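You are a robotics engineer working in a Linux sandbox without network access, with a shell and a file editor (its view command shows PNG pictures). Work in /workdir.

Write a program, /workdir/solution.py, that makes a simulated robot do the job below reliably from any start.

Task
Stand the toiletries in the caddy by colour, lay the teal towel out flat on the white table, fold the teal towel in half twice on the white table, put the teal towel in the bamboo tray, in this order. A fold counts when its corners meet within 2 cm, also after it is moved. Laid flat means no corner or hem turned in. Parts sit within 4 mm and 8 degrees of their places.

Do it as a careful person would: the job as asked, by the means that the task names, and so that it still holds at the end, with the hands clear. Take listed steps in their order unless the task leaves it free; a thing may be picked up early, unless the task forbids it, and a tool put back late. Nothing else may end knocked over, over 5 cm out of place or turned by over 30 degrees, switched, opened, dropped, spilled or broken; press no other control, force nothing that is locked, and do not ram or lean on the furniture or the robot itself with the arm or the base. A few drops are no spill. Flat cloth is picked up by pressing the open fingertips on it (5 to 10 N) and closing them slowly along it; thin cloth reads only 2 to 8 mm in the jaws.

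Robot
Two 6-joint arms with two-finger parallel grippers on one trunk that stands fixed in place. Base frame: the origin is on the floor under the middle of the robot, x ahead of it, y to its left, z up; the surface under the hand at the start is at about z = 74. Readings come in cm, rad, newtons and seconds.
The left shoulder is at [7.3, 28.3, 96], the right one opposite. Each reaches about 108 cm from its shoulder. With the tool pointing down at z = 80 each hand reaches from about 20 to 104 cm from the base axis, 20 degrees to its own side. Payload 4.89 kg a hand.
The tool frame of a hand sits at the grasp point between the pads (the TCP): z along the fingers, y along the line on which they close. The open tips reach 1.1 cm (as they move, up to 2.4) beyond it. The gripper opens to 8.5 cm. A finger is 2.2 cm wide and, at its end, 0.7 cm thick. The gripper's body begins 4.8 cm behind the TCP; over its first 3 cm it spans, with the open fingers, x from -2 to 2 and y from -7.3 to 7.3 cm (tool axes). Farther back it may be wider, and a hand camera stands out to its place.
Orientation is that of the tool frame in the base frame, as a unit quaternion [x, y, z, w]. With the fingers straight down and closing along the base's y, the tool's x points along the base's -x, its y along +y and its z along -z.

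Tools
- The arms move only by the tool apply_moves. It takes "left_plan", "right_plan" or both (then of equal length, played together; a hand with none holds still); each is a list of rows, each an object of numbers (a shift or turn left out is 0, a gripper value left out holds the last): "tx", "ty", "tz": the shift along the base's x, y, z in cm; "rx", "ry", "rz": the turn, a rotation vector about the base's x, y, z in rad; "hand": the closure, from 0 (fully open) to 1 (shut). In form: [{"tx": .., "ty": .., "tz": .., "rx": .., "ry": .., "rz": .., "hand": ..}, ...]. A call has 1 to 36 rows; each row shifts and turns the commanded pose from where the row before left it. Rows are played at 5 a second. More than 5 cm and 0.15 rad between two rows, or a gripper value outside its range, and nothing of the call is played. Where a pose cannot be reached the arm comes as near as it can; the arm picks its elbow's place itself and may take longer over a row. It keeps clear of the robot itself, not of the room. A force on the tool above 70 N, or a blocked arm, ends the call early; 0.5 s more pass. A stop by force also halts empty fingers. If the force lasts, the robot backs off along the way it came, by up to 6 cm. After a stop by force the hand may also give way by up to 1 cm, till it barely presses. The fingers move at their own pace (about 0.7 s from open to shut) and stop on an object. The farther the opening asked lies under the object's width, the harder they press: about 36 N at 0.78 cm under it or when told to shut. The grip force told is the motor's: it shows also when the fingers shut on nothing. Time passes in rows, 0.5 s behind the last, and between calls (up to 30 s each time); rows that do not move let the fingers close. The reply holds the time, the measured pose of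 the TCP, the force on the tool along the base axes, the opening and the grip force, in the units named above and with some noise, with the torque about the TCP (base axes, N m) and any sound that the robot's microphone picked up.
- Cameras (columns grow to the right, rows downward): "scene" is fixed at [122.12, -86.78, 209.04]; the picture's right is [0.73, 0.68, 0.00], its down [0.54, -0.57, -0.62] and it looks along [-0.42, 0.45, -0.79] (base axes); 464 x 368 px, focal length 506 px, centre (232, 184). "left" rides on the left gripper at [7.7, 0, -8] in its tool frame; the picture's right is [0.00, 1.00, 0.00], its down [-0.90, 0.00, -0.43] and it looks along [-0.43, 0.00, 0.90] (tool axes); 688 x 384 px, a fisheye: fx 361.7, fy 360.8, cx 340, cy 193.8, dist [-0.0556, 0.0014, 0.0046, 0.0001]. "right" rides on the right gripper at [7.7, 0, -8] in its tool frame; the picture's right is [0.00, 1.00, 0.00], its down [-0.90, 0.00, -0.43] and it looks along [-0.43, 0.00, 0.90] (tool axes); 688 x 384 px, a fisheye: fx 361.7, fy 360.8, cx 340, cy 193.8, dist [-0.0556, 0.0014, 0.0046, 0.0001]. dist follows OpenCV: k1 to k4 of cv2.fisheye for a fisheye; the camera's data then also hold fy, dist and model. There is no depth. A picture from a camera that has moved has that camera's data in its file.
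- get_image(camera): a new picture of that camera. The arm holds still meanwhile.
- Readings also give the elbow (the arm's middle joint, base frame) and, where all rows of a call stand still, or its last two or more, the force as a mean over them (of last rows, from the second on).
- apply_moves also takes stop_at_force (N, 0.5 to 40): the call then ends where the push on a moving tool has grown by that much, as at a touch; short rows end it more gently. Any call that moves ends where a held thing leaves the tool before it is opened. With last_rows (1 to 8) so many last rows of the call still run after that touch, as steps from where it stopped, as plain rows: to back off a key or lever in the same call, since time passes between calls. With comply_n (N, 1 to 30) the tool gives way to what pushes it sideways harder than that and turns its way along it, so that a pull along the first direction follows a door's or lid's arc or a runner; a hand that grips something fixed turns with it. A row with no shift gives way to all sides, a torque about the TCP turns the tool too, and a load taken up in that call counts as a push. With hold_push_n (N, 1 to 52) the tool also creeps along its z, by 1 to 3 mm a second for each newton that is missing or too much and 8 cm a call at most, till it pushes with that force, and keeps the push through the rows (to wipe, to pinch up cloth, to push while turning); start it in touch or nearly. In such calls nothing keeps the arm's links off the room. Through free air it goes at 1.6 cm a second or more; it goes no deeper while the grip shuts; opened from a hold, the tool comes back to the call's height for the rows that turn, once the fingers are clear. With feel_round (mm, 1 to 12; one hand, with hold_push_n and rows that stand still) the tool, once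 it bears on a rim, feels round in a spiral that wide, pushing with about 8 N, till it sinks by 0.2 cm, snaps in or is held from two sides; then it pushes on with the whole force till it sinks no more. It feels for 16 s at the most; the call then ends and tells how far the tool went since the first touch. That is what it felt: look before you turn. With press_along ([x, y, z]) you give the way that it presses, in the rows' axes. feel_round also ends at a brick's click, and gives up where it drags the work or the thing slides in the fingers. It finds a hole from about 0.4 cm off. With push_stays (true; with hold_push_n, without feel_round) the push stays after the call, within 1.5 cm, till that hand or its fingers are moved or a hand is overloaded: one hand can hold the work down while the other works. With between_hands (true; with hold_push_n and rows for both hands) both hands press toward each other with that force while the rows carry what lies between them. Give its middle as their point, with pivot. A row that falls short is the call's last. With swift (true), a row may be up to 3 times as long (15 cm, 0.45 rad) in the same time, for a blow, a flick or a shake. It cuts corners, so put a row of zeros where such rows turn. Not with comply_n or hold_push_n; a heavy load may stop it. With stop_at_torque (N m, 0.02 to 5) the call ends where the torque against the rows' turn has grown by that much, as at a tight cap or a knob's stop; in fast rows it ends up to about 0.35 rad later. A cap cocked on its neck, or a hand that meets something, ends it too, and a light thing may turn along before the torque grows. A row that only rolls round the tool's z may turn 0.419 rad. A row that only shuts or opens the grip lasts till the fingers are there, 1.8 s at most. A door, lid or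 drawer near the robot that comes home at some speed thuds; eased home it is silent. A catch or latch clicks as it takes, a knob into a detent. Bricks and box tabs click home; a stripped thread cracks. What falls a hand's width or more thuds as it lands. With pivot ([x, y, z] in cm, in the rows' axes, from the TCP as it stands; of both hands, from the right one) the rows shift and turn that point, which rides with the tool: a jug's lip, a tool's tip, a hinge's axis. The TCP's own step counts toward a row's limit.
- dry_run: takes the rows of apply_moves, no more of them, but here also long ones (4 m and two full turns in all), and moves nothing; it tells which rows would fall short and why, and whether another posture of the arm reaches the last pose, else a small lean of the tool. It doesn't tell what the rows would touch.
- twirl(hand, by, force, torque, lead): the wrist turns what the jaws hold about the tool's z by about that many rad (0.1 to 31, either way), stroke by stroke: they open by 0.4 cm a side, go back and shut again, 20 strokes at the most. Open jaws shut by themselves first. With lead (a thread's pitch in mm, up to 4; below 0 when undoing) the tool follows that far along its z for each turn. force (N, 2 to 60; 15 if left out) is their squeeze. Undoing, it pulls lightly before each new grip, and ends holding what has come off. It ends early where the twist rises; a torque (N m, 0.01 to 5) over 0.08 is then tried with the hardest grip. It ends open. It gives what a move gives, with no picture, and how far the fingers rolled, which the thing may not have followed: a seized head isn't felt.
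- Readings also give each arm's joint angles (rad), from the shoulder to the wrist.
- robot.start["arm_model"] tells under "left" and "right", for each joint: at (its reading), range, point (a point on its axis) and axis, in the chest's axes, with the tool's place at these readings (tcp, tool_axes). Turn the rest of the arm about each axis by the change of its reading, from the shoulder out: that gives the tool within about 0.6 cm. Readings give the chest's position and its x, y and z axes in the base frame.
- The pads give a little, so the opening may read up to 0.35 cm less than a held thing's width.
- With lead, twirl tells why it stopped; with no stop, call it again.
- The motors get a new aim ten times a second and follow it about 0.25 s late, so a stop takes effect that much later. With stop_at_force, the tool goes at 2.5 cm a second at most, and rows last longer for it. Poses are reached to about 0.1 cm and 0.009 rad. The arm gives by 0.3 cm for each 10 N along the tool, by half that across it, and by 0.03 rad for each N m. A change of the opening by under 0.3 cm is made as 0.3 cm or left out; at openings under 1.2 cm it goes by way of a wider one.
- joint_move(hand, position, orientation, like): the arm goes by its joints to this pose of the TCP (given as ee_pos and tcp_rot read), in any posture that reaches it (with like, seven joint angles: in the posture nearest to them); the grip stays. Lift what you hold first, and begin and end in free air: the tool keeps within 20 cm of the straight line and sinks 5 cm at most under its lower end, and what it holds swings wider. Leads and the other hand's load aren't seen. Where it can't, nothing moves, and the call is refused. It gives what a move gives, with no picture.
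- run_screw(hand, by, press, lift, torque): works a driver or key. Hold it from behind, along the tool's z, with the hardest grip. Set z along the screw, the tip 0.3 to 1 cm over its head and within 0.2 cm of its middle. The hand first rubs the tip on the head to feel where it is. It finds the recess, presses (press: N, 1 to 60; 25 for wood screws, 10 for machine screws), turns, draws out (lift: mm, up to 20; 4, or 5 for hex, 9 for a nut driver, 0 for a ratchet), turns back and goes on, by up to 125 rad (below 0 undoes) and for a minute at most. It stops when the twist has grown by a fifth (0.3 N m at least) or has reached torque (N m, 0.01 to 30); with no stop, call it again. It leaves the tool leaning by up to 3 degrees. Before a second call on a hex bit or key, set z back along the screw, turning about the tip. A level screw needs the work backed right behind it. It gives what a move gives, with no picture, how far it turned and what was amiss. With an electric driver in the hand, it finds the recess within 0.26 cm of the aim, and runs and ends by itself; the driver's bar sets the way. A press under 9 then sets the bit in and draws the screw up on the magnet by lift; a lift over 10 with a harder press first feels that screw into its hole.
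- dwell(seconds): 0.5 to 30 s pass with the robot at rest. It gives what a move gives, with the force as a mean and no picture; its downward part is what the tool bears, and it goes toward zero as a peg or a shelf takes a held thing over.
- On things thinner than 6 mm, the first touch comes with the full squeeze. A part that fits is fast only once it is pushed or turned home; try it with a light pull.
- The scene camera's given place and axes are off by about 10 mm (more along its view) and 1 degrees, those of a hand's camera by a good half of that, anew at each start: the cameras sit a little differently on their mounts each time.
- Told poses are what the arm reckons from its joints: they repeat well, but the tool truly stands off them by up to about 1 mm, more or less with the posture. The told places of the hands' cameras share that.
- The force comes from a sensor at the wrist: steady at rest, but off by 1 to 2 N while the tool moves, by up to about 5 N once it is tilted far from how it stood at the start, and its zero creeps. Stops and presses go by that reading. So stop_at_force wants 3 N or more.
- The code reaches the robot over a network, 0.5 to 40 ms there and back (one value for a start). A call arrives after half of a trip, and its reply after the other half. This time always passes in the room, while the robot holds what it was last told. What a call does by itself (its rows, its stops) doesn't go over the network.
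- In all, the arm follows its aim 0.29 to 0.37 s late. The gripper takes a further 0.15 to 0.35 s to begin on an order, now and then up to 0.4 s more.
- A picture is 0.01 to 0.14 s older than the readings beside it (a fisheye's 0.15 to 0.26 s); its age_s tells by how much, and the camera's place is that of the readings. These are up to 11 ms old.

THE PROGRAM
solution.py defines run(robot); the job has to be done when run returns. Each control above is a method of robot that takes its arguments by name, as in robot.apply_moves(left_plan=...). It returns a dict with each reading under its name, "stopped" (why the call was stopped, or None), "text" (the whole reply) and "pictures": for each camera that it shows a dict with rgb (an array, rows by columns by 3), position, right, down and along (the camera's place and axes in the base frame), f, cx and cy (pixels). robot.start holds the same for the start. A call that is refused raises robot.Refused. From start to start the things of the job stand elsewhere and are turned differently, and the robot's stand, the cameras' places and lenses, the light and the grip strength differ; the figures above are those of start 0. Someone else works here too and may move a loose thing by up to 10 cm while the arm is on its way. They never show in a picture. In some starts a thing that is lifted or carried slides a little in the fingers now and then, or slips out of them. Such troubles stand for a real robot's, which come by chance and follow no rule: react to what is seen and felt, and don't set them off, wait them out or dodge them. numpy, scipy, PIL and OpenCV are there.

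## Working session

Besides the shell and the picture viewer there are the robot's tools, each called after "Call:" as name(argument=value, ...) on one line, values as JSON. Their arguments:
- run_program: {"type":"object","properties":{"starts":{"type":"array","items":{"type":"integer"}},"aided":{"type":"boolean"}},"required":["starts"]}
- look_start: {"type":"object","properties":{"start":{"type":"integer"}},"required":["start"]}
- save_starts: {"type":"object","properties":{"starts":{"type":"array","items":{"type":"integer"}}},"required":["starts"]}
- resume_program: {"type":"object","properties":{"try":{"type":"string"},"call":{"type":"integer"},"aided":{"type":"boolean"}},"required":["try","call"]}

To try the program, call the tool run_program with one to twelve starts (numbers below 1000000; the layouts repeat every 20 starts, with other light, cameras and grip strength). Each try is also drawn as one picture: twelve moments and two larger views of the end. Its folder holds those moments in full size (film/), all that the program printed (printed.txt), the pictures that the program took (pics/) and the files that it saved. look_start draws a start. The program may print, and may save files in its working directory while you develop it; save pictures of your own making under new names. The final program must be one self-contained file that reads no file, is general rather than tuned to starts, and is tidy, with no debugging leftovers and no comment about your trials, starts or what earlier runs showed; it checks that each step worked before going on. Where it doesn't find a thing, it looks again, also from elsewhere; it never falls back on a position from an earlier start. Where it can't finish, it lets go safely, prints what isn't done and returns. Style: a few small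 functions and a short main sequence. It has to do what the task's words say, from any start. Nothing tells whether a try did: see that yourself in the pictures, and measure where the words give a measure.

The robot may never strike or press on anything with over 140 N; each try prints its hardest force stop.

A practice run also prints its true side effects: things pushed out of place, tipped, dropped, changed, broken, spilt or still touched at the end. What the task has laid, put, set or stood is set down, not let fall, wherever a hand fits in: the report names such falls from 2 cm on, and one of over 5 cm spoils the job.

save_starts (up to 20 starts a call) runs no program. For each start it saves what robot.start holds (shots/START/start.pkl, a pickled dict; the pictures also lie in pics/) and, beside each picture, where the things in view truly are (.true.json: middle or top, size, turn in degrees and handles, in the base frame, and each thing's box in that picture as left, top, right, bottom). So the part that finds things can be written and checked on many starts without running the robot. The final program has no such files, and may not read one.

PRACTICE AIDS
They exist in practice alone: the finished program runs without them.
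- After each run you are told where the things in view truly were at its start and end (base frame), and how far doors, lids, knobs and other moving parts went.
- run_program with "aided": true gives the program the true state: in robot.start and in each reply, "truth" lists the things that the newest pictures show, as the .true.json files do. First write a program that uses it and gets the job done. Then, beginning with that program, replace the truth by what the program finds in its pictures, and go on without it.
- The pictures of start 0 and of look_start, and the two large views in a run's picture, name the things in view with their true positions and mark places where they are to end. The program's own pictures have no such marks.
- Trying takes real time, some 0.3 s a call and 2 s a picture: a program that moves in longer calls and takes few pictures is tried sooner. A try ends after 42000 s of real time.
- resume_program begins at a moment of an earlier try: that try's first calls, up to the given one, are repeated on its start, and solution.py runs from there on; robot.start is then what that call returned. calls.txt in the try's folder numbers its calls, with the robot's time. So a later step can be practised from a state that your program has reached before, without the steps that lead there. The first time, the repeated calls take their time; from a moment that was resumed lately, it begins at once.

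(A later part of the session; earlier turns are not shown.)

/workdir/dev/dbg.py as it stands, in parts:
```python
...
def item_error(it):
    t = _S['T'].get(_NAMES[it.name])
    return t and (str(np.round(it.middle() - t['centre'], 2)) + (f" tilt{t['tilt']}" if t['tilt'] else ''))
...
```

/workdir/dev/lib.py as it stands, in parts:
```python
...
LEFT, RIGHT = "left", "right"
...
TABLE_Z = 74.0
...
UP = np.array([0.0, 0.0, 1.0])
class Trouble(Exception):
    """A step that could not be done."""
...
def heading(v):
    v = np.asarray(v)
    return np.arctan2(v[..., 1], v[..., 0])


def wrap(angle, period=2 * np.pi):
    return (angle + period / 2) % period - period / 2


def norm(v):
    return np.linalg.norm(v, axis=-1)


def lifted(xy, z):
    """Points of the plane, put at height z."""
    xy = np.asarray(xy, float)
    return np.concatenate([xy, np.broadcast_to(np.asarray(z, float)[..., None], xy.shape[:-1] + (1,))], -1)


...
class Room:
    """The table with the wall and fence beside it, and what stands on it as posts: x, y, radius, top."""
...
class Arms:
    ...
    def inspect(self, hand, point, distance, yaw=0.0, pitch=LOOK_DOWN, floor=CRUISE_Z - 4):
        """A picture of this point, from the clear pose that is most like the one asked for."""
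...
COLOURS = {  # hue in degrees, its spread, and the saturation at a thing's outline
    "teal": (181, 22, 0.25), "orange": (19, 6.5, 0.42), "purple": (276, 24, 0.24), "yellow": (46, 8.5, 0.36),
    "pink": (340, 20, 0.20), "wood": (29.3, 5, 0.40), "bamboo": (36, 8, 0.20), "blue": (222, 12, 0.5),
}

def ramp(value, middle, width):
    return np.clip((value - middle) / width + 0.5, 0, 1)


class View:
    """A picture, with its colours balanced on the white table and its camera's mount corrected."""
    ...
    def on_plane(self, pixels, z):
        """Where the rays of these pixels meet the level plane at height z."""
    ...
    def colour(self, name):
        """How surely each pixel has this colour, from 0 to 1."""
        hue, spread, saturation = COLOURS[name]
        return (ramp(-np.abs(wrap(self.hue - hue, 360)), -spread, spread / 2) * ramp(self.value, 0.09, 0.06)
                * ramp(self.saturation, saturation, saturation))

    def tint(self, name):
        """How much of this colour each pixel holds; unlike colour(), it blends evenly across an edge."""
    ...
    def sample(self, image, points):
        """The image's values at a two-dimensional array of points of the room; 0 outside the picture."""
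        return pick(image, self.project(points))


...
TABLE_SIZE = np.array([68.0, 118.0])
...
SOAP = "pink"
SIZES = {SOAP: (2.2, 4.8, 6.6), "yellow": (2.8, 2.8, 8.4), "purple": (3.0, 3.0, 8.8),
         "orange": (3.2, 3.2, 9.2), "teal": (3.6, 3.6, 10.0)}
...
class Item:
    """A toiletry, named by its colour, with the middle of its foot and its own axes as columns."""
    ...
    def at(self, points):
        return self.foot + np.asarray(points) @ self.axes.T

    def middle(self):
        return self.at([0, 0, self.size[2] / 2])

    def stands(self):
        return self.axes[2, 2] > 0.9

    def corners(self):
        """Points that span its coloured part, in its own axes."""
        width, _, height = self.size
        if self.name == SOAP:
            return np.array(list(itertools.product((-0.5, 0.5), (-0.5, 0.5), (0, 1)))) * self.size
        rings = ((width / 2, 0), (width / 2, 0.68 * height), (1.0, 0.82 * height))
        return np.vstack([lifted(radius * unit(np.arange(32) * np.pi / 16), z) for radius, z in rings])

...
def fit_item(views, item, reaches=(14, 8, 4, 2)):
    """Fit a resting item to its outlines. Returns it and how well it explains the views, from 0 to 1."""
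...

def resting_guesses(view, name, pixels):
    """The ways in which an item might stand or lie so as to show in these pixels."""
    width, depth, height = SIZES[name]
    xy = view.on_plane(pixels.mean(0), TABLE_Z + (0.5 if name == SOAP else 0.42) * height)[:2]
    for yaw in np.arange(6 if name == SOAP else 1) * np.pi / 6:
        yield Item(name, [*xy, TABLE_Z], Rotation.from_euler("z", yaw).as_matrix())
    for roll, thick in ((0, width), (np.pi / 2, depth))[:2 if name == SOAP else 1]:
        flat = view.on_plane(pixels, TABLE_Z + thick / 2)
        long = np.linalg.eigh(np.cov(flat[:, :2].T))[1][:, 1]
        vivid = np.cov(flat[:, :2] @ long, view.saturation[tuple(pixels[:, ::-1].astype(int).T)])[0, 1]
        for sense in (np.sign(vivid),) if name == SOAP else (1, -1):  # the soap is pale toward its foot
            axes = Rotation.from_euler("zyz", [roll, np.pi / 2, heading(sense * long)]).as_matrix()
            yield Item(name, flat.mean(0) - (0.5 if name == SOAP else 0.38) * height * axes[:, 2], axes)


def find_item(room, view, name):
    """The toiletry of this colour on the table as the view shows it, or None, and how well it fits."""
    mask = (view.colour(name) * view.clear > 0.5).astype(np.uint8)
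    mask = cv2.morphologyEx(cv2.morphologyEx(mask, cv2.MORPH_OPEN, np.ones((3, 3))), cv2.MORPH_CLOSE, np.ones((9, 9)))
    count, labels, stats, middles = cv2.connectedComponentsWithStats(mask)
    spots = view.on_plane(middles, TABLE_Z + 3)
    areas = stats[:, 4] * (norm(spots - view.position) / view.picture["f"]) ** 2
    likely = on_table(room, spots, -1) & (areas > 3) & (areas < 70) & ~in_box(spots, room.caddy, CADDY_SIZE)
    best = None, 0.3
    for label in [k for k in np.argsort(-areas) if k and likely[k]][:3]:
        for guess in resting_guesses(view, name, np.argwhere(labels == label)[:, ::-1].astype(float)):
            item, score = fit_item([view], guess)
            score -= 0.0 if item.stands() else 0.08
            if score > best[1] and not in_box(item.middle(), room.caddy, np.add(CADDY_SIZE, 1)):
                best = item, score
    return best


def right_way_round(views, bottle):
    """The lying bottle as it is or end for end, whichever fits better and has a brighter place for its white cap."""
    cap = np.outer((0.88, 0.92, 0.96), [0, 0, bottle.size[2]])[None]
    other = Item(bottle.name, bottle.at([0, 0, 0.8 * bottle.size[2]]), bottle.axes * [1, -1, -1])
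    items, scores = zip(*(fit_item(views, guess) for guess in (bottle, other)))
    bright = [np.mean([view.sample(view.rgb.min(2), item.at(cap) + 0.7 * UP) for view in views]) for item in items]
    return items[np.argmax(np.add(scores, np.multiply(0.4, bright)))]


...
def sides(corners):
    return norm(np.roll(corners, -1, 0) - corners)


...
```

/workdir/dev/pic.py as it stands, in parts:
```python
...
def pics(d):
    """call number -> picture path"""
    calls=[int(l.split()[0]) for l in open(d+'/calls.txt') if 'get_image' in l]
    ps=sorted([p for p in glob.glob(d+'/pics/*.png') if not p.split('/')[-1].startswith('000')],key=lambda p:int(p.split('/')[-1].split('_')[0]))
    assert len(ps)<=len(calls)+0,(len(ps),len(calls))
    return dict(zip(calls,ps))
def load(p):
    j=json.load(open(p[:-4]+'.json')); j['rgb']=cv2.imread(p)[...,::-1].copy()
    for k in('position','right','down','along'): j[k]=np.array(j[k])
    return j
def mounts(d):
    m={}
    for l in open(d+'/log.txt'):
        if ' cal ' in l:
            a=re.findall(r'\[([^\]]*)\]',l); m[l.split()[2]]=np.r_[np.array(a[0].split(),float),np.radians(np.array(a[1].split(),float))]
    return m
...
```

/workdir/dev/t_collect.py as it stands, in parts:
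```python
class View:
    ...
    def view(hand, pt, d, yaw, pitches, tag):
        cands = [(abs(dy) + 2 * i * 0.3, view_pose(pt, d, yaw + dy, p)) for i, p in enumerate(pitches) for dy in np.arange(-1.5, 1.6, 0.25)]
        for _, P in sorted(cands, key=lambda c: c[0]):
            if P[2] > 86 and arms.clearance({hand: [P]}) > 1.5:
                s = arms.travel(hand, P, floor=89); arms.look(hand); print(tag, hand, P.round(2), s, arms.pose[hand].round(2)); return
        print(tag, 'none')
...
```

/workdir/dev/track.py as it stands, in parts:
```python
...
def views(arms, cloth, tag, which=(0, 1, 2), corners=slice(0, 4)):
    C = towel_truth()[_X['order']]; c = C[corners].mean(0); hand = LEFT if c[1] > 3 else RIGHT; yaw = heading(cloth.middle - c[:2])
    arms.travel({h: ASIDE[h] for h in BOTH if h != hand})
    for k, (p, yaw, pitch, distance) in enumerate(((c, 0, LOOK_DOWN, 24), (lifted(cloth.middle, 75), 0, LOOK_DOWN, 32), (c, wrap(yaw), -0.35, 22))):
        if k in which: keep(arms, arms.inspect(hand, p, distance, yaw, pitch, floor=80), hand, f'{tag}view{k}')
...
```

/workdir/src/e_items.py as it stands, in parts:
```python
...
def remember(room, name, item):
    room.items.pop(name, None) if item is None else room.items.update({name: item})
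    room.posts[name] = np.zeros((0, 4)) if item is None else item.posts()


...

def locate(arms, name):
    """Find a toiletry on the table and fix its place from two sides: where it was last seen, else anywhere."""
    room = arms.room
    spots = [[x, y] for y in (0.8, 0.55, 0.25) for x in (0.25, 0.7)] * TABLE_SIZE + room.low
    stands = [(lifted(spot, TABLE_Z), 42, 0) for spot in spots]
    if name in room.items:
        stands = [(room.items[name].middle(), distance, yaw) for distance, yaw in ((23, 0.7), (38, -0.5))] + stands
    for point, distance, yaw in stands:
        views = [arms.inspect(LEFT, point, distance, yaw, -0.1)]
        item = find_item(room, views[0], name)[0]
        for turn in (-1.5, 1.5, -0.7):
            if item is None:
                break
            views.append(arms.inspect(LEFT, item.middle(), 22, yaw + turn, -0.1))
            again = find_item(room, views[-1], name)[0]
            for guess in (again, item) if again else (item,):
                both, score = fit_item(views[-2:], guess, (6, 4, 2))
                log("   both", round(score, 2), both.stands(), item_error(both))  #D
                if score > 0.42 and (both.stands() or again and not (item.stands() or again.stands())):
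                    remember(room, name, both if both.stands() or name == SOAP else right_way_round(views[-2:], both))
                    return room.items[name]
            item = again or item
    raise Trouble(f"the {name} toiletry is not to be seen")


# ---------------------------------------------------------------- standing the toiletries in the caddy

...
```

View /workdir/dev/m.png

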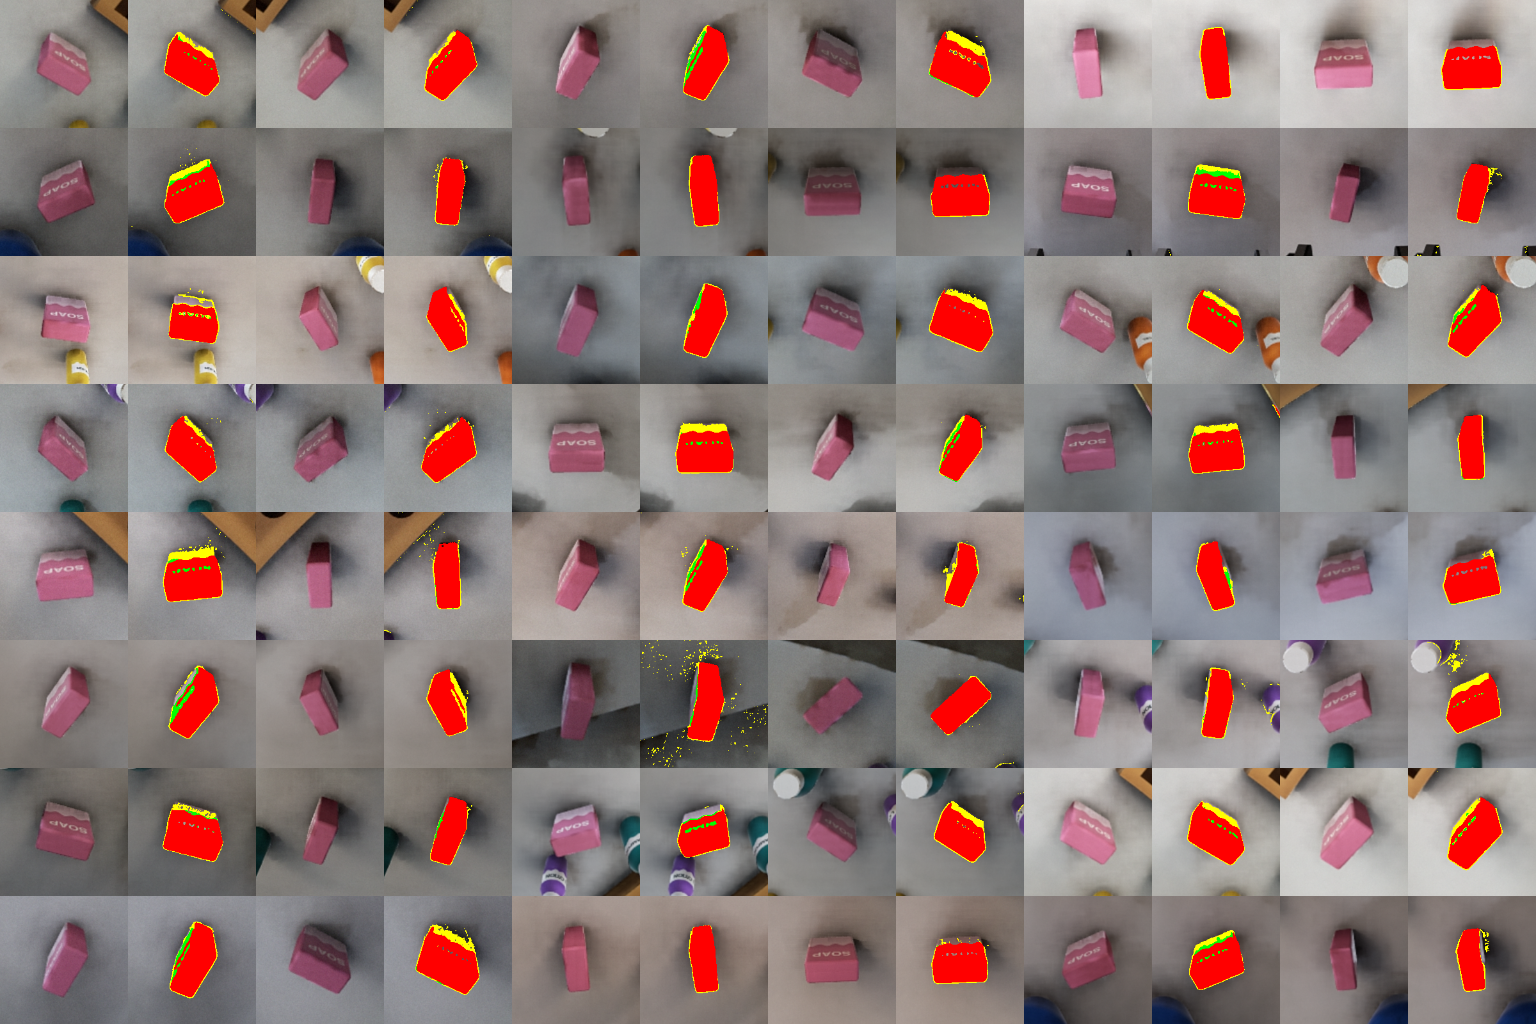

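```bash
cd /workdir; cp -r src dev/src_042; python - <<'EOF'
import re
p='src/c_view.py'; s=open(p).read()
s=s.replace('''        hue, spread, saturation = COLOURS[name]
        return (ramp(-np.abs(wrap(self.hue - hue, 360)), -spread, spread / 2) * ramp(self.value, 0.09, 0.06)
                * ramp(self.saturation, saturation, saturation))
''','''        hue, spread, saturation = COLOURS[name]
        sure = (ramp(-np.abs(wrap(self.hue - hue, 360)), -spread, spread / 2) * ramp(self.value, 0.09, 0.06)
                * ramp(self.saturation, saturation, saturation))
        return np.maximum(sure, self.colour("pale pink") * ramp(self.value, 1.05, 0.1)) if name == "pink" else sure
''')
s=s.replace('''    "pink": (340, 20, 0.20), "wood": (29.3, 5, 0.40), "bamboo": (36, 8, 0.20), "blue": (222, 12, 0.5),
''','''    "pink": (340, 20, 0.20), "pale pink": (328, 28, 0.055), "wood": (29.3, 5, 0.40), "bamboo": (36, 8, 0.20),
    "blue": (222, 12, 0.5),
''')
open(p,'w').write(s)
p='src/d_find.py'; s=open(p).read()
a=s.index('def resting_guesses'); b=s.index('def find_item')
s=s[:a]+'''def resting_guesses(view, name, pixels):
    """The ways in which an item might stand or lie so as to show in these pixels."""
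    width, depth, height = SIZES[name]
    xy = view.on_plane(pixels.mean(0), TABLE_Z + (0.6 if name == SOAP else 0.42) * height)[:2]
    for yaw in np.arange(6 if name == SOAP else 1) * np.pi / 6:
        yield Item(name, [*xy, TABLE_Z], Rotation.from_euler("z", yaw).as_matrix())
    for roll, thick in ((0, width), (np.pi / 2, depth))[:2 if name == SOAP else 1]:
        flat = view.on_plane(pixels, TABLE_Z + thick / 2)
        long = heading(np.linalg.eigh(np.cov(flat[:, :2].T))[1][:, 1])
        for turn in np.arange(4) * np.pi / 4 if name == SOAP else (0, np.pi):
            axes = Rotation.from_euler("zyz", [roll, np.pi / 2, long + turn]).as_matrix()
            yield Item(name, flat.mean(0) - (0.5 if name == SOAP else 0.38) * height * axes[:, 2], axes)


'''+s[b:]
a=s.index('def right_way_round')
s=s[:a]+'''def whiteness(view, item):
    """How much brighter than the table the view is where a bottle has its cap, or the soap its pale foot."""
    face = np.sign((view.position - item.foot) @ item.axes[:, 0]) * item.size[0] / 2 * item.axes[:, 0]
    shares, out = ((0.1, 0.2, 0.3), face) if item.name == SOAP else ((0.88, 0.92, 0.96), 0.7 * UP)
    points = item.at(np.outer(shares, item.size * UP)[None]) + out
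    return view.sample((view.rgb.min(2) - 0.9) * view.clear, points).mean()


def right_way_round(views, item):
    """The lying item as it is or end for end, whichever fits the last view better and is white in the right place."""
    other = Item(item.name, item.at(item.corners().max(0) * UP), item.axes * [1, -1, -1])
    fits = [fit_item(views[-1:], guess) for guess in (item, other)]
    return max(fits, key=lambda found: found[1] + 0.3 * sum(whiteness(view, found[0]) for view in views))[0]
'''
open(p,'w').write(s)
EOF
sh dev/build.sh; cat > dev/t_29.py <<'EOF'
import sys; sys.path.insert(0,'/workdir/dev')
from pic import *
import lib; from lib import *
lib.log=lambda *a:None
np.set_printoptions(precision=2,suppress=True,linewidth=200)
room=Room(); room.caddy=np.array([0,0,0.]); room.high=room.high+10
d='/workdir/runs/042_start83'; P=pics(d); M=mounts(d); last=None
for k in [k for k in P if 220<=k<=284]:
    v=View(load(P[k]),M['left']); it,s=find_item(room,v,'pink')
    if it:
        r=right_way_round([v],it)
        print(k,round(s,2),it.stands(),r.middle(),round(float(heading(r.axes[:,2])),2), last and round(fit_item([last,v],it,(6,4,2))[1],2)); last=v
    else: print(k,None)
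for f in sorted(glob.glob('/workdir/runs/04[12]*/log.txt')+glob.glob('/workdir/runs/031*/log.txt')):
    d=f[:-8]; P=pics(d); M=mounts(d); prev=0
    for l in open(f):
        m=re.match(r'(\d+)/\d+ pink \[([^\]]*)\].* gap \S+ \[([^\]]*)\]',l)
        if not m:
            if 'both' not in l and 'dry' not in l and l[0].isdigit(): prev=int(l.split('/')[0])
            continue
        c=int(m[1]); pose=np.array(m[3].split(),float); T=pose[:2]-np.array(m[2].split(),float)[:2]; o=[]; V=[]
        for k in [k for k in P if prev<k<=c][:4]:
            v=View(load(P[k]),M['left']); it,s=find_item(room,v,'pink'); V.append(v)
            o.append(f"{s:.2f} {'S' if it.stands() else 'L'} {norm(it.middle()[:2]-T):.2f}"+(f" both {fit_item(V[-2:],it,(6,4,2))[1]:.2f}" if len(V)>1 else '') if it else 'none')
        print(d[-11:],' | '.join(o)); break
EOF
time python dev/t_29.py
```

```text
220 0.65 False [42.26 35.8  75.1 ] 2.42 None
224 0.68 False [42.44 35.54 75.1 ] 2.43 0.81
228 0.62 False [42.19 35.73 75.1 ] 2.43 0.72
232 0.64 False [42.23 35.87 75.1 ] 2.42 0.72
236 0.46 False [42.57 35.55 75.1 ] 2.44 0.29
240 0.58 False [42.38 35.74 75.1 ] 2.42 0.64
244 0.48 False [42.59 35.52 75.1 ] 2.42 0.53
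248 0.6 False [42.26 35.84 75.1 ] 2.43 0.72
252 0.71 False [42.17 35.77 75.1 ] 2.41 0.77
256 None
260 0.82 False [42.43 36.04 75.1 ] 2.41 0.75
264 0.53 False [42.51 35.57 75.1 ] 2.43 0.57
268 0.63 False [42.26 35.87 75.1 ] 2.43 0.74
272 0.61 False [42.22 35.73 75.1 ] 2.43 0.71
276 None
280 None
284 None
031_start52 0.47 S 0.28 | 0.58 S 0.13 both 0.46
031_start53 0.49 S 0.17 | 0.43 S 0.12 both 0.48
031_start54 0.50 S 0.08 | 0.83 S 0.08 both 0.64
031_start55 0.49 S 0.09 | 0.61 L 1.11 both 0.27 | 0.61 S 0.12 both 0.56
031_start56 0.44 S 0.08 | 0.67 S 0.21 both 0.50
031_start57 0.44 S 0.15 | 0.57 S 0.13 both 0.51
031_start58 0.56 S 0.07 | 0.53 S 0.16 both 0.51
031_start59 0.63 S 0.09 | 0.47 S 0.22 both 0.48 | 0.61 S 0.09 both 0.46 | 0.61 L 0.96 both 0.21
031_start60 0.76 S 0.26 | 0.89 S 0.12 both 0.73
031_start61 0.54 S 0.22 | 0.61 S 0.08 both 0.51
031_start62 0.53 S 0.18 | 0.63 S 0.07 both 0.54
031_start63 0.59 S 0.13 | 0.57 S 0.17 both 0.53
041_start64 0.48 S 0.12 | 0.49 S 0.07 both 0.52
041_start65 0.63 S 0.05 | 0.57 S 0.15 both 0.44
041_start66 0.79 S 0.10 | 0.47 L 1.35 both 0.08
041_start67 0.48 S 0.11 | 0.79 S 0.14 both 0.58
041_start68 0.79 S 0.07 | 0.48 L 1.18 both 0.10
041_start69 0.61 S 0.05 | 0.82 S 0.06 both 0.63
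041_start70 0.61 L 1.05 | 0.54 S 0.09 both 0.46 | 0.52 S 0.19 both 0.41 | 0.54 S 0.04 both 0.49
041_start71 0.60 S 0.03 | 0.47 L 1.20 both 0.13
041_start72 0.50 S 0.16 | 0.51 S 0.05 both 0.52
041_start73 0.49 S 0.09 | 0.52 S 0.09 both 0.47
041_start74 0.47 S 0.07 | 0.63 S 0.15 both 0.58
041_start75 0.49 S 0.08 | 0.66 S 0.17 both 0.53
042_start76 0.46 S 0.07 | 0.77 S 0.28 both 0.47
042_start77 0.48 S 0.22 | 0.52 S 0.15 both 0.52 | 0.46 S 0.15 both 0.46
042_start78 0.59 S 0.13 | 0.54 S 0.15 both 0.52
042_start79 0.51 S 0.18 | 0.56 S 0.20 both 0.47
042_start80 0.58 S 0.15 | 0.90 S 0.04 both 0.67
042_start81 0.54 S 0.16 | 0.54 S 0.08 both 0.51 | 0.56 L 1.12 both 0.18 | 0.48 S 0.15 both 0.44
042_start82 0.51 S 0.10 | 0.64 S 0.13 both 0.51
042_start83 0.62 L 0.99 | 0.58 S 0.20 both 0.51 | 0.56 S 0.06 both 0.46 | 0.43 S 0.06 both 0.44
042_start84 0.47 S 0.12 | 0.48 S 0.15 both 0.48
042_start85 0.61 S 0.03 | 0.49 S 0.18 both 0.44
042_start86 0.79 S 0.08 | 0.40 S 0.15 both 0.52
042_start87 0.57 S 0.04 | 0.51 S 0.09 both 0.47
real	2m26.168s
user	2m21.219s
sys	0m0.401s
```

```bash
cd /workdir; python - <<'EOF'
p='src/e_items.py'; s=open(p).read()
old=s[s.index("def locate(arms, name):"):s.index("# ---------------------------------------------------------------- standing")]
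new='''def confirm(arms, views, item, yaw):
    """Look at what the views take for this item from other sides. Returns it once two views agree, or else None."""
    for turn in (-1.5, 1.5, -0.7):
        views.append(arms.inspect(LEFT, item.middle(), 22, yaw + turn, -0.1))
        again = find_item(arms.room, views[-1], item.name)[0]
        for guess in (again, item) if again else (item,):
            both, score = fit_item(views[-2:], guess, (6, 4, 2))
            log("   both", round(score, 2), both.stands(), item_error(both))  #D
            if score > 0.39 and both.stands():
                return both
            if score > 0.39 and again and not (item.stands() or again.stands()):
                return right_way_round(views[-2:] + [arms.inspect(LEFT, both.middle(), 24)], both)
        item = again or item
    return None


def locate(arms, name):
    """Find a toiletry on the table: where it was last seen, else anywhere."""
    room = arms.room
    spots = [[x, y] for y in (0.8, 0.55, 0.25) for x in (0.25, 0.7)] * TABLE_SIZE + room.low
    stands = [(lifted(spot, TABLE_Z), 42, 0) for spot in spots]
    if name in room.items:
        stands = [(room.items[name].middle(), distance, yaw) for distance, yaw in ((23, 0.7), (38, -0.5))] + stands
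    for point, distance, yaw in stands:
        view = arms.inspect(LEFT, point, distance, yaw, -0.1)
        if (item := find_item(room, view, name)[0]) and (item := confirm(arms, [view], item, yaw)):
            remember(room, name, item)
            return item
    raise Trouble(f"the {name} toiletry is not to be seen")


'''
s=s.replace(old,new); open(p,'w').write(s)
EOF
grep -v "   dry\|   cloth\|drift" runs/042_start85/log.txt | awk '/PAR/{n++} n>=1' | cut -c1-230 | awk '/would not lie/{print; exit} {print}' | tail -110
```

```text
571/1017 1down [[0.0, 0.0, 0.3], [-3.1, 0.6, 2.1], [-1.0, -41.4, 0.3], [-3.7, -39.9, 2.6]] 0.52 77.3 {'w': [0.72, 0.65], 'g': [1.9, 2.9], 'pose': [array([64.94, 19.72, 75.96, -1.57, -0.01, -0.79]), array([ 63.74, -17.67,  76.18,  
580/1030 1done [[0.0, 0.0, 0.3], [-0.3, 0.3, 1.4], [-1.1, -41.3, 0.3], [-0.5, -39.7, 1.4]] 0.52 75.9 {'area': 570, 'box': array([[ 54.43,  21.67],
       [ 53.33, -20.35],
       [ 67.14, -20.49],
       [ 68.07,  21.56]]), 'rect': True, 'z': np.float64(74.64961977523309), 'mid': [60.8, 0.6, 74.7]}
580/1030    SIZE [42.04 13.81 42.06 13.64] 570
586/1036    CHECK 1.58
592/1044    CHECK 0.3
592/1044 2before [[0.0, -0.0, 0.3], [0.3, -0.3, 1.4], [-39.7, -0.5, 1.4], [-41.3, -1.1, 0.3]] 0.52 75.9 {'mid': array([60.8 ,  0.57]), 'box': array([[ 54.43,  21.67],
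       [ 53.33, -20.35],
       [ 67.14, -20.49],
       [ 68.07,  21.56]])}
598/1054    stack 0.48 [1.5 0.1 1.4]
600/1060    scooped [20.7]
602/1061 2pinched [[0.0, -0.0, 0.3], [0.2, -0.2, 1.4], [-38.6, -0.8, 2.4], [-38.8, -2.1, 0.3]] 0.49 77.5 {'w': [1.04], 'g': [3.7], 'pose': [array([ 62.37, -16.21,  74.51,  -0.03,  -0.01,   0.27])], 'ways': [array([[ 62.18, -18.59,
       [ 62.25, -15.74,  74.9 ,  -0.02,   0.  ,   0.25],
       [ 63.  ,  18.71,  76.4 ,  -0.02,   0.  ,  -0.8 ]])], 'who': ['left']}
605/1069 2down [[0.0, -0.0, 0.3], [0.3, -0.2, 0.9], [-0.6, -0.4, 3.5], [-3.9, -1.6, 3.6]] 0.26 79.1 {'w': [0.95], 'g': [1.9], 'pose': [array([63.  , 18.62, 76.16, -0.03, -0.01, -0.79])]}
614/1080 2done [[0.0, -0.0, 0.3], [0.4, -0.3, 0.8], [0.3, -0.3, 1.7], [-0.0, -0.6, 2.3]] 0.26 77.6 {'area': 290, 'box': array([[54.24, 22.28],
       [53.75,  1.54],
       [68.55,  0.94],
       [68.22, 21.88]]), 'rect': True, 'z': np.float64(75.16638636676296), 'mid': [61.2, 11.8, 75.3]}
614/1080    SIZE [20.74 14.81 20.94 13.98] 290
620/1086    CHECK 1.02
624/1090 3before [[0.0, -0.0, 0.3], [0.4, -0.3, 0.8], [0.3, -0.3, 1.7], [-0.0, -0.6, 2.3]] 0.26 77.6 {'tray': array([ 45. , -37.2,   0. ])}
630/1102    stack 1.08 [-0.4  0.   4.7]
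632/1107    scooped [20.6]
634/1108 3pinched [[0.0, -0.0, 0.3], [0.3, -0.2, 0.8], [0.2, -0.3, 1.7], [-0.0, -0.6, 2.3]] 0.25 77.6 {'w': [1.01], 'g': [20.3], 'pose': [array([61.28,  3.54, 75.19, -0.01, -0.  ,  0.34])], 'ways': [array([[ 61.15,   2.24,  86.  ,
       [ 61.16,   4.24,  74.9 ,  -0.  ,   0.  ,   0.35],
       [ 36.08, -37.2 ,  76.2 ,  -1.57,   0.  ,  -0.15]])], 'who': ['right']}
638/1122 3runin [[0.0, -0.0, 0.3], [0.3, -0.3, 0.8], [0.2, -0.3, 1.6], [-0.2, -0.5, 2.3]] 0.24 78.6 {'w': [0.79], 'g': [17.4], 'pose': [array([ 65.43, -37.27,  76.92,  -1.57,  -0.01,   0.34])], 'turn': np.float64(2.466104198497193
641/1128 3down [[0.0, -0.0, 0.8], [0.4, -0.3, 1.3], [0.4, -0.4, 2.1], [0.4, -0.5, 2.8]] 0.25 78.2 {'w': [0.76], 'g': [17.0], 'pose': [array([ 36.04, -37.12,  76.34,  -1.57,  -0.  ,  -0.15])]}
654/1145 3done [[0.0, -0.0, 0.8], [0.4, -0.3, 1.3], [0.4, -0.4, 2.1], [0.4, -0.5, 2.8]] 0.26 78.2 {'area': 282, 'box': array([[ 35.25, -29.36],
       [ 34.58, -43.74],
       [ 55.37, -43.65],
       [ 55.24, -29.81]]), 'rect': True, 'z': np.float64(75.6977995326441), 'mid': [45.3, -36.8, 75.7]}
654/1145    SIZE [14.4  20.79 13.84 19.99] 282
660/1152    CHECK 0.65
660/1152 PAR 33 {'firm': 99}
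671/1163 SEEN 0 0.26 [20.5  13.54 19.   13.94]
671/1163 0done [[0.0, -0.0, 2.1], [-0.0, -0.1, 2.8], [-0.4, 0.4, 0.8], [0.0, 0.1, 1.3]] 0.26 78.2 {'box': array([[ 34.47, -43.34],
       [ 54.97, -43.37],
       [ 54.91, -29.83],
       [ 35.91, -29.47]]), 'tries': 0}
671/1163    holds [(-0.7, [[35.0, -43.0]]), (-0.8, [[55.0, -30.0]]), (-0.9, [[36.0, -30.0]]), (-0.9, [[55.0, -43.0]])]
671/1163    plan [[36.2, -42.1]] {'right': [[36.2, -42.1, 86.9, 0.6, 0.0, 0.0], [78.0, -22.5, 122.8, -0.8, -0.6, 0.0], [38.1, 17.4, 74.9, -0.8, 0.0, 0.0]]} 3.8
678/1184    pinch [('right', np.float64(75.1), 0.79)]
693/1217 SEEN 1 0.2 None
693/1217    holds [(-0.5, [[49.0, 0.0]]), (-0.8, [[52.0, 5.0]]), (-0.8, [[50.0, 17.0]]), (-1.1, [[36.0, 8.0]])]
693/1217    plan [[48.6, 2.1]] {'left': [[48.6, 2.1, 86.9, -1.1, 0.0, 0.0], [78.0, 27.5, 122.8, -2.4, 0.6, 0.0], [38.1, -12.4, 74.9, -2.4, 0.0, 0.0]]} 3.8
700/1233    pinch [('left', np.float64(74.8), 0.79)]
715/1267 SEEN 2 0.41 None
715/1267    holds [(0.1, [[67.0, 15.0]]), (-0.3, [[67.0, 0.0]]), (-0.9, [[39.0, -0.0]]), (-1.1, [[37.0, -16.0]])]
715/1267    plan [[65.0, 13.1]] {'left': [[65.0, 13.1, 86.9, 0.8, 0.0, 0.0], [78.0, 27.5, 122.8, 0.8, -0.6, 0.0], [38.1, -12.4, 74.9, 0.8, 0.0, 0.0]]} 3.8
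722/1287    pinch [('left', np.float64(74.3), 0.68)]
737/1318 SEEN 3 0.5 None
737/1318    holds [(8.7, [[29.0, -21.0], [54.0, -10.0]]), (0.0, [[63.0, 14.0]]), (-0.1, [[50.0, 14.0]]), (-0.2, [[65.0, 7.0]])]
737/1318    plan [[30.4, -19.7], [52.0, -9.3]] {'right': [[30.4, -19.7, 86.9, 0.4, 0.0, 0.0], [30.5, -12.0, 114.4, 1.6, 0.0, 0.0], [73.5, -12.0, 74.9, 1.6, 0.0, 0.0]], 'left': [[52.0, -9.3, 86.9, 0.4, 0.0, 0.0], [30.5, 12.0, 114.4
750/1334 SEEN 4 0.5 None
750/1334    holds [(5.5, [[29.0, -21.0], [54.0, -10.0]]), (3.5, [[29.0, -21.0], [63.0, 14.0]]), (2.1, [[29.0, -21.0], [65.0, 8.0]]), (-0.4, [[63.0, 14.0]])]
750/1334    plan [[30.3, -19.7], [51.8, -9.3]] {'right': [[30.3, -19.7, 86.9, 0.5, 0.0, 0.0], [30.5, -11.9, 114.4, 1.6, 0.0, 0.0], [73.5, -11.9, 74.9, 1.6, 0.0, 0.0]], 'left': [[51.8, -9.3, 86.9, 0.5, 0.0, 0.0], [30.5, 11.9, 114.4
763/1350 SEEN 5 0.5 None
763/1350    holds [(5.4, [[29.0, -21.0], [54.0, -10.0]]), (3.5, [[29.0, -21.0], [63.0, 14.0]]), (2.1, [[29.0, -21.0], [65.0, 7.0]]), (-0.4, [[63.0, 14.0]])]
763/1350    plan [[30.4, -19.7], [51.8, -9.4]] {'right': [[30.4, -19.7, 86.9, 0.4, 0.0, 0.0], [30.5, -11.9, 114.4, 1.6, 0.0, 0.0], [73.5, -11.9, 74.9, 1.6, 0.0, 0.0]], 'left': [[51.8, -9.4, 86.9, 0.4, 0.0, 0.0], [30.5, 11.9, 114.4
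776/1364 SEEN 6 0.5 None
776/1364    holds [(5.6, [[29.0, -22.0], [54.0, -10.0]]), (3.5, [[29.0, -22.0], [63.0, 14.0]]), (2.1, [[29.0, -22.0], [65.0, 8.0]]), (-0.4, [[63.0, 14.0]])]
776/1364    plan [[30.4, -19.8], [51.8, -9.4]] {'right': [[30.4, -19.8, 86.9, 0.5, 0.0, 0.0], [30.5, -11.9, 114.4, 1.6, 0.0, 0.0], [73.5, -11.9, 74.9, 1.6, 0.0, 0.0]], 'left': [[51.8, -9.4, 86.9, 0.5, 0.0, 0.0], [30.5, 11.9, 114.4
789/1378 SEEN 7 0.5 None
789/1378    holds [(5.5, [[29.0, -21.0], [54.0, -10.0]]), (-0.4, [[63.0, 14.0]]), (-0.4, [[50.0, 14.0]]), (-0.7, [[65.0, 8.0]])]
789/1378    plan [[30.3, -19.7], [51.8, -9.3]] {'right': [[30.3, -19.7, 86.9, 0.5, 0.0, 0.0], [30.5, -11.9, 114.4, 1.6, 0.0, 0.0], [73.5, -11.9, 74.9, 1.6, 0.0, 0.0]], 'left': [[51.8, -9.3, 86.9, 0.5, 0.0, 0.0], [30.5, 11.9, 114.4
802/1392 SEEN 8 0.5 None
802/1392    holds [(5.5, [[29.0, -21.0], [54.0, -10.0]]), (3.5, [[29.0, -21.0], [63.0, 14.0]]), (1.9, [[29.0, -21.0], [65.0, 7.0]]), (-0.4, [[63.0, 14.0]])]
802/1392    plan [[30.3, -19.7], [51.8, -9.4]] {'right': [[30.3, -19.7, 86.9, 0.5, 0.0, 0.0], [30.5, -11.9, 114.4, 1.6, 0.0, 0.0], [73.5, -11.9, 74.9, 1.6, 0.0, 0.0]], 'left': [[51.8, -9.4, 86.9, 0.5, 0.0, 0.0], [30.5, 11.9, 114.4
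815/1406 SEEN 9 0.5 None
815/1406    holds [(5.8, [[29.0, -21.0], [54.0, -10.0]]), (3.5, [[29.0, -21.0], [63.0, 14.0]]), (2.1, [[29.0, -21.0], [65.0, 7.0]]), (-0.4, [[63.0, 14.0]])]
815/1406    plan [[30.3, -19.7], [52.0, -9.3]] {'right': [[30.3, -19.7, 86.9, 0.4, 0.0, 0.0], [30.5, -12.0, 114.4, 1.6, 0.0, 0.0], [73.5, -12.0, 74.9, 1.6, 0.0, 0.0]], 'left': [[52.0, -9.3, 86.9, 0.4, 0.0, 0.0], [30.5, 12.0, 114.4
828/1420 SEEN 10 0.5 None
828/1420    holds [(5.7, [[29.0, -22.0], [54.0, -10.0]]), (3.5, [[29.0, -22.0], [63.0, 14.0]]), (2.0, [[29.0, -22.0], [65.0, 7.0]]), (-0.4, [[63.0, 14.0]])]
828/1420    plan [[30.4, -19.8], [51.8, -9.3]] {'right': [[30.4, -19.8, 86.9, 0.5, 0.0, 0.0], [30.5, -11.9, 114.4, 1.6, 0.0, 0.0], [73.5, -11.9, 74.9, 1.6, 0.0, 0.0]], 'left': [[51.8, -9.3, 86.9, 0.5, 0.0, 0.0], [30.5, 11.9, 114.4
841/1434 SEEN 11 0.5 None
841/1434    holds [(5.9, [[29.0, -22.0], [54.0, -10.0]]), (-0.4, [[63.0, 14.0]]), (-0.4, [[50.0, 14.0]]), (-0.7, [[65.0, 7.0]])]
841/1434    plan [[30.4, -19.9], [52.0, -9.3]] {'right': [[30.4, -19.9, 86.9, 0.5, 0.0, 0.0], [30.5, -12.0, 114.4, 1.6, 0.0, 0.0], [73.5, -12.0, 74.9, 1.6, 0.0, 0.0]], 'left': [[52.0, -9.3, 86.9, 0.5, 0.0, 0.0], [30.5, 12.0, 114.4
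854/1448 SEEN 12 0.5 None
854/1448    holds [(5.6, [[29.0, -22.0], [54.0, -10.0]]), (3.5, [[29.0, -22.0], [63.0, 14.0]]), (2.0, [[29.0, -22.0], [65.0, 7.0]]), (-0.4, [[63.0, 14.0]])]
854/1448    plan [[30.4, -19.8], [51.8, -9.4]] {'right': [[30.4, -19.8, 86.9, 0.5, 0.0, 0.0], [30.5, -11.9, 114.4, 1.6, 0.0, 0.0], [73.5, -11.9, 74.9, 1.6, 0.0, 0.0]], 'left': [[51.8, -9.4, 86.9, 0.5, 0.0, 0.0], [30.5, 11.9, 114.4
867/1462 SEEN 13 0.5 None
867/1462    holds [(5.6, [[29.0, -22.0], [54.0, -10.0]]), (3.5, [[29.0, -22.0], [63.0, 14.0]]), (2.1, [[29.0, -22.0], [65.0, 7.0]]), (-0.4, [[63.0, 14.0]])]
867/1462    plan [[30.4, -19.8], [51.8, -9.4]] {'right': [[30.4, -19.8, 86.9, 0.5, 0.0, 0.0], [30.5, -11.9, 114.4, 1.6, 0.0, 0.0], [73.5, -11.9, 74.9, 1.6, 0.0, 0.0]], 'left': [[51.8, -9.4, 86.9, 0.5, 0.0, 0.0], [30.5, 11.9, 114.4
880/1476 SEEN 14 0.5 None
880/1476    holds [(5.5, [[29.0, -21.0], [54.0, -10.0]]), (3.5, [[29.0, -21.0], [63.0, 14.0]]), (2.1, [[29.0, -21.0], [65.0, 7.0]]), (-0.4, [[63.0, 14.0]])]
880/1476    plan [[30.3, -19.7], [51.8, -9.4]] {'right': [[30.3, -19.7, 86.9, 0.4, 0.0, 0.0], [30.5, -11.9, 114.4, 1.6, 0.0, 0.0], [73.5, -11.9, 74.9, 1.6, 0.0, 0.0]], 'left': [[51.8, -9.4, 86.9, 0.4, 0.0, 0.0], [30.5, 11.9, 114.4
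893/1490 SEEN 15 0.5 None
893/1490    holds [(5.6, [[29.0, -22.0], [54.0, -10.0]]), (-0.4, [[63.0, 14.0]]), (-0.4, [[50.0, 14.0]]), (-0.7, [[65.0, 7.0]])]
893/1490    plan [[30.4, -19.9], [51.8, -9.4]] {'right': [[30.4, -19.9, 86.9, 0.5, 0.0, 0.0], [30.5, -11.9, 114.4, 1.6, 0.0, 0.0], [73.5, -11.9, 74.9, 1.6, 0.0, 0.0]], 'left': [[51.8, -9.4, 86.9, 0.5, 0.0, 0.0], [30.5, 11.9, 114.4
906/1504 SEEN 16 0.5 None
906/1504    holds [(5.4, [[29.0, -21.0], [54.0, -10.0]]), (3.5, [[29.0, -21.0], [63.0, 14.0]]), (2.0, [[29.0, -21.0], [65.0, 7.0]]), (-0.4, [[63.0, 14.0]])]
906/1504    plan [[30.3, -19.7], [51.8, -9.4]] {'right': [[30.3, -19.7, 86.9, 0.5, 0.0, 0.0], [30.5, -11.9, 114.4, 1.6, 0.0, 0.0], [73.5, -11.9, 74.9, 1.6, 0.0, 0.0]], 'left': [[51.8, -9.4, 86.9, 0.5, 0.0, 0.0], [30.5, 11.9, 114.4
919/1518 SEEN 17 0.5 None
919/1518    holds [(5.5, [[29.0, -21.0], [54.0, -10.0]]), (3.5, [[29.0, -21.0], [63.0, 14.0]]), (2.1, [[29.0, -21.0], [65.0, 7.0]]), (-0.4, [[63.0, 14.0]])]
919/1518    plan [[30.4, -19.7], [51.8, -9.3]] {'right': [[30.4, -19.7, 86.9, 0.5, 0.0, 0.0], [30.5, -11.9, 114.4, 1.6, 0.0, 0.0], [73.5, -11.9, 74.9, 1.6, 0.0, 0.0]], 'left': [[51.8, -9.3, 86.9, 0.5, 0.0, 0.0], [30.5, 11.9, 114.4
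932/1532 SEEN 18 0.5 None
932/1532    holds [(5.8, [[29.0, -21.0], [54.0, -10.0]]), (3.5, [[29.0, -21.0], [63.0, 14.0]]), (2.0, [[29.0, -21.0], [65.0, 7.0]]), (-0.4, [[63.0, 14.0]])]
932/1532    plan [[30.4, -19.7], [52.0, -9.3]] {'right': [[30.4, -19.7, 86.9, 0.4, 0.0, 0.0], [30.5, -12.0, 114.4, 1.6, 0.0, 0.0], [73.5, -12.0, 74.9, 1.6, 0.0, 0.0]], 'left': [[52.0, -9.3, 86.9, 0.4, 0.0, 0.0], [30.5, 12.0, 114.4
945/1548 SEEN 19 0.5 None
945/1548    holds [(5.4, [[29.0, -21.0], [54.0, -10.0]]), (-0.4, [[63.0, 14.0]]), (-0.4, [[50.0, 14.0]]), (-0.7, [[65.0, 7.0]])]
945/1548    plan [[30.4, -19.7], [51.8, -9.4]] {'right': [[30.4, -19.7, 86.9, 0.4, 0.0, 0.0], [30.5, -11.9, 114.4, 1.6, 0.0, 0.0], [73.5, -11.9, 74.9, 1.6, 0.0, 0.0]], 'left': [[51.8, -9.4, 86.9, 0.4, 0.0, 0.0], [30.5, 11.9, 114.4
951/1555 TROUBLE = lay_flat(arms)
                        ~~~~~~~~^^^^^^
  File "solution.py", line 1663, in lay_flat
    raise Trouble("the towel would not lie flat")
```

```bash
cd /workdir; awk -F/ '$1>=727 && $1<=765' runs/042_start85/log.txt | cut -c1-160; python dev/pic.py 042_start85 731 733 737 741 743; grep -h "drift" runs/04[12]*/log.txt runs/031*/log.txt | grep -oE "\], [0-9]+\)" | tr -d '],) ' | sort -n | uniq -c | awk '{printf "%s:%s ",$2,$1}'
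```

```text
737/1318    cloth 2 554 0.75
737/1318 SEEN 3 0.5 None
737/1318    holds [(8.7, [[29.0, -21.0], [54.0, -10.0]]), (0.0, [[63.0, 14.0]]), (-0.1, [[50.0, 14.0]]), (-0.2, [[65.0, 7.0]])]
737/1318    plan [[30.4, -19.7], [52.0, -9.3]] {'right': [[30.4, -19.7, 86.9, 0.4, 0.0, 0.0], [30.5, -12.0, 114.4, 1.6, 0.0, 0.0], [73.5, -12.0, 74.9, 1.6, 0.0,
743/1326    drift [([1.2, 1.6], 26), ([-0.0, -0.0], 2)]
750/1334    cloth 2 555 0.76
750/1334 SEEN 4 0.5 None
750/1334    holds [(5.5, [[29.0, -21.0], [54.0, -10.0]]), (3.5, [[29.0, -21.0], [63.0, 14.0]]), (2.1, [[29.0, -21.0], [65.0, 8.0]]), (-0.4, [[63.0, 14.0]])]
750/1334    plan [[30.3, -19.7], [51.8, -9.3]] {'right': [[30.3, -19.7, 86.9, 0.5, 0.0, 0.0], [30.5, -11.9, 114.4, 1.6, 0.0, 0.0], [73.5, -11.9, 74.9, 1.6, 0.0,
756/1341    drift [([1.2, 1.6], 26), ([-0.0, -0.0], 2)]
763/1350    cloth 2 554 0.75
763/1350 SEEN 5 0.5 None
763/1350    holds [(5.4, [[29.0, -21.0], [54.0, -10.0]]), (3.5, [[29.0, -21.0], [63.0, 14.0]]), (2.1, [[29.0, -21.0], [65.0, 7.0]]), (-0.4, [[63.0, 14.0]])]
763/1350    plan [[30.4, -19.7], [51.8, -9.4]] {'right': [[30.4, -19.7, 86.9, 0.4, 0.0, 0.0], [30.5, -11.9, 114.4, 1.6, 0.0, 0.0], [73.5, -11.9, 74.9, 1.6, 0.0,
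0:62 1:256 2:231 3:151 4:147 5:133 6:97 7:91 8:70 9:50 10:41 11:37 12:19 13:18 14:12 15:6 16:5 17:2 18:2 19:3 26:14 27:3 
```

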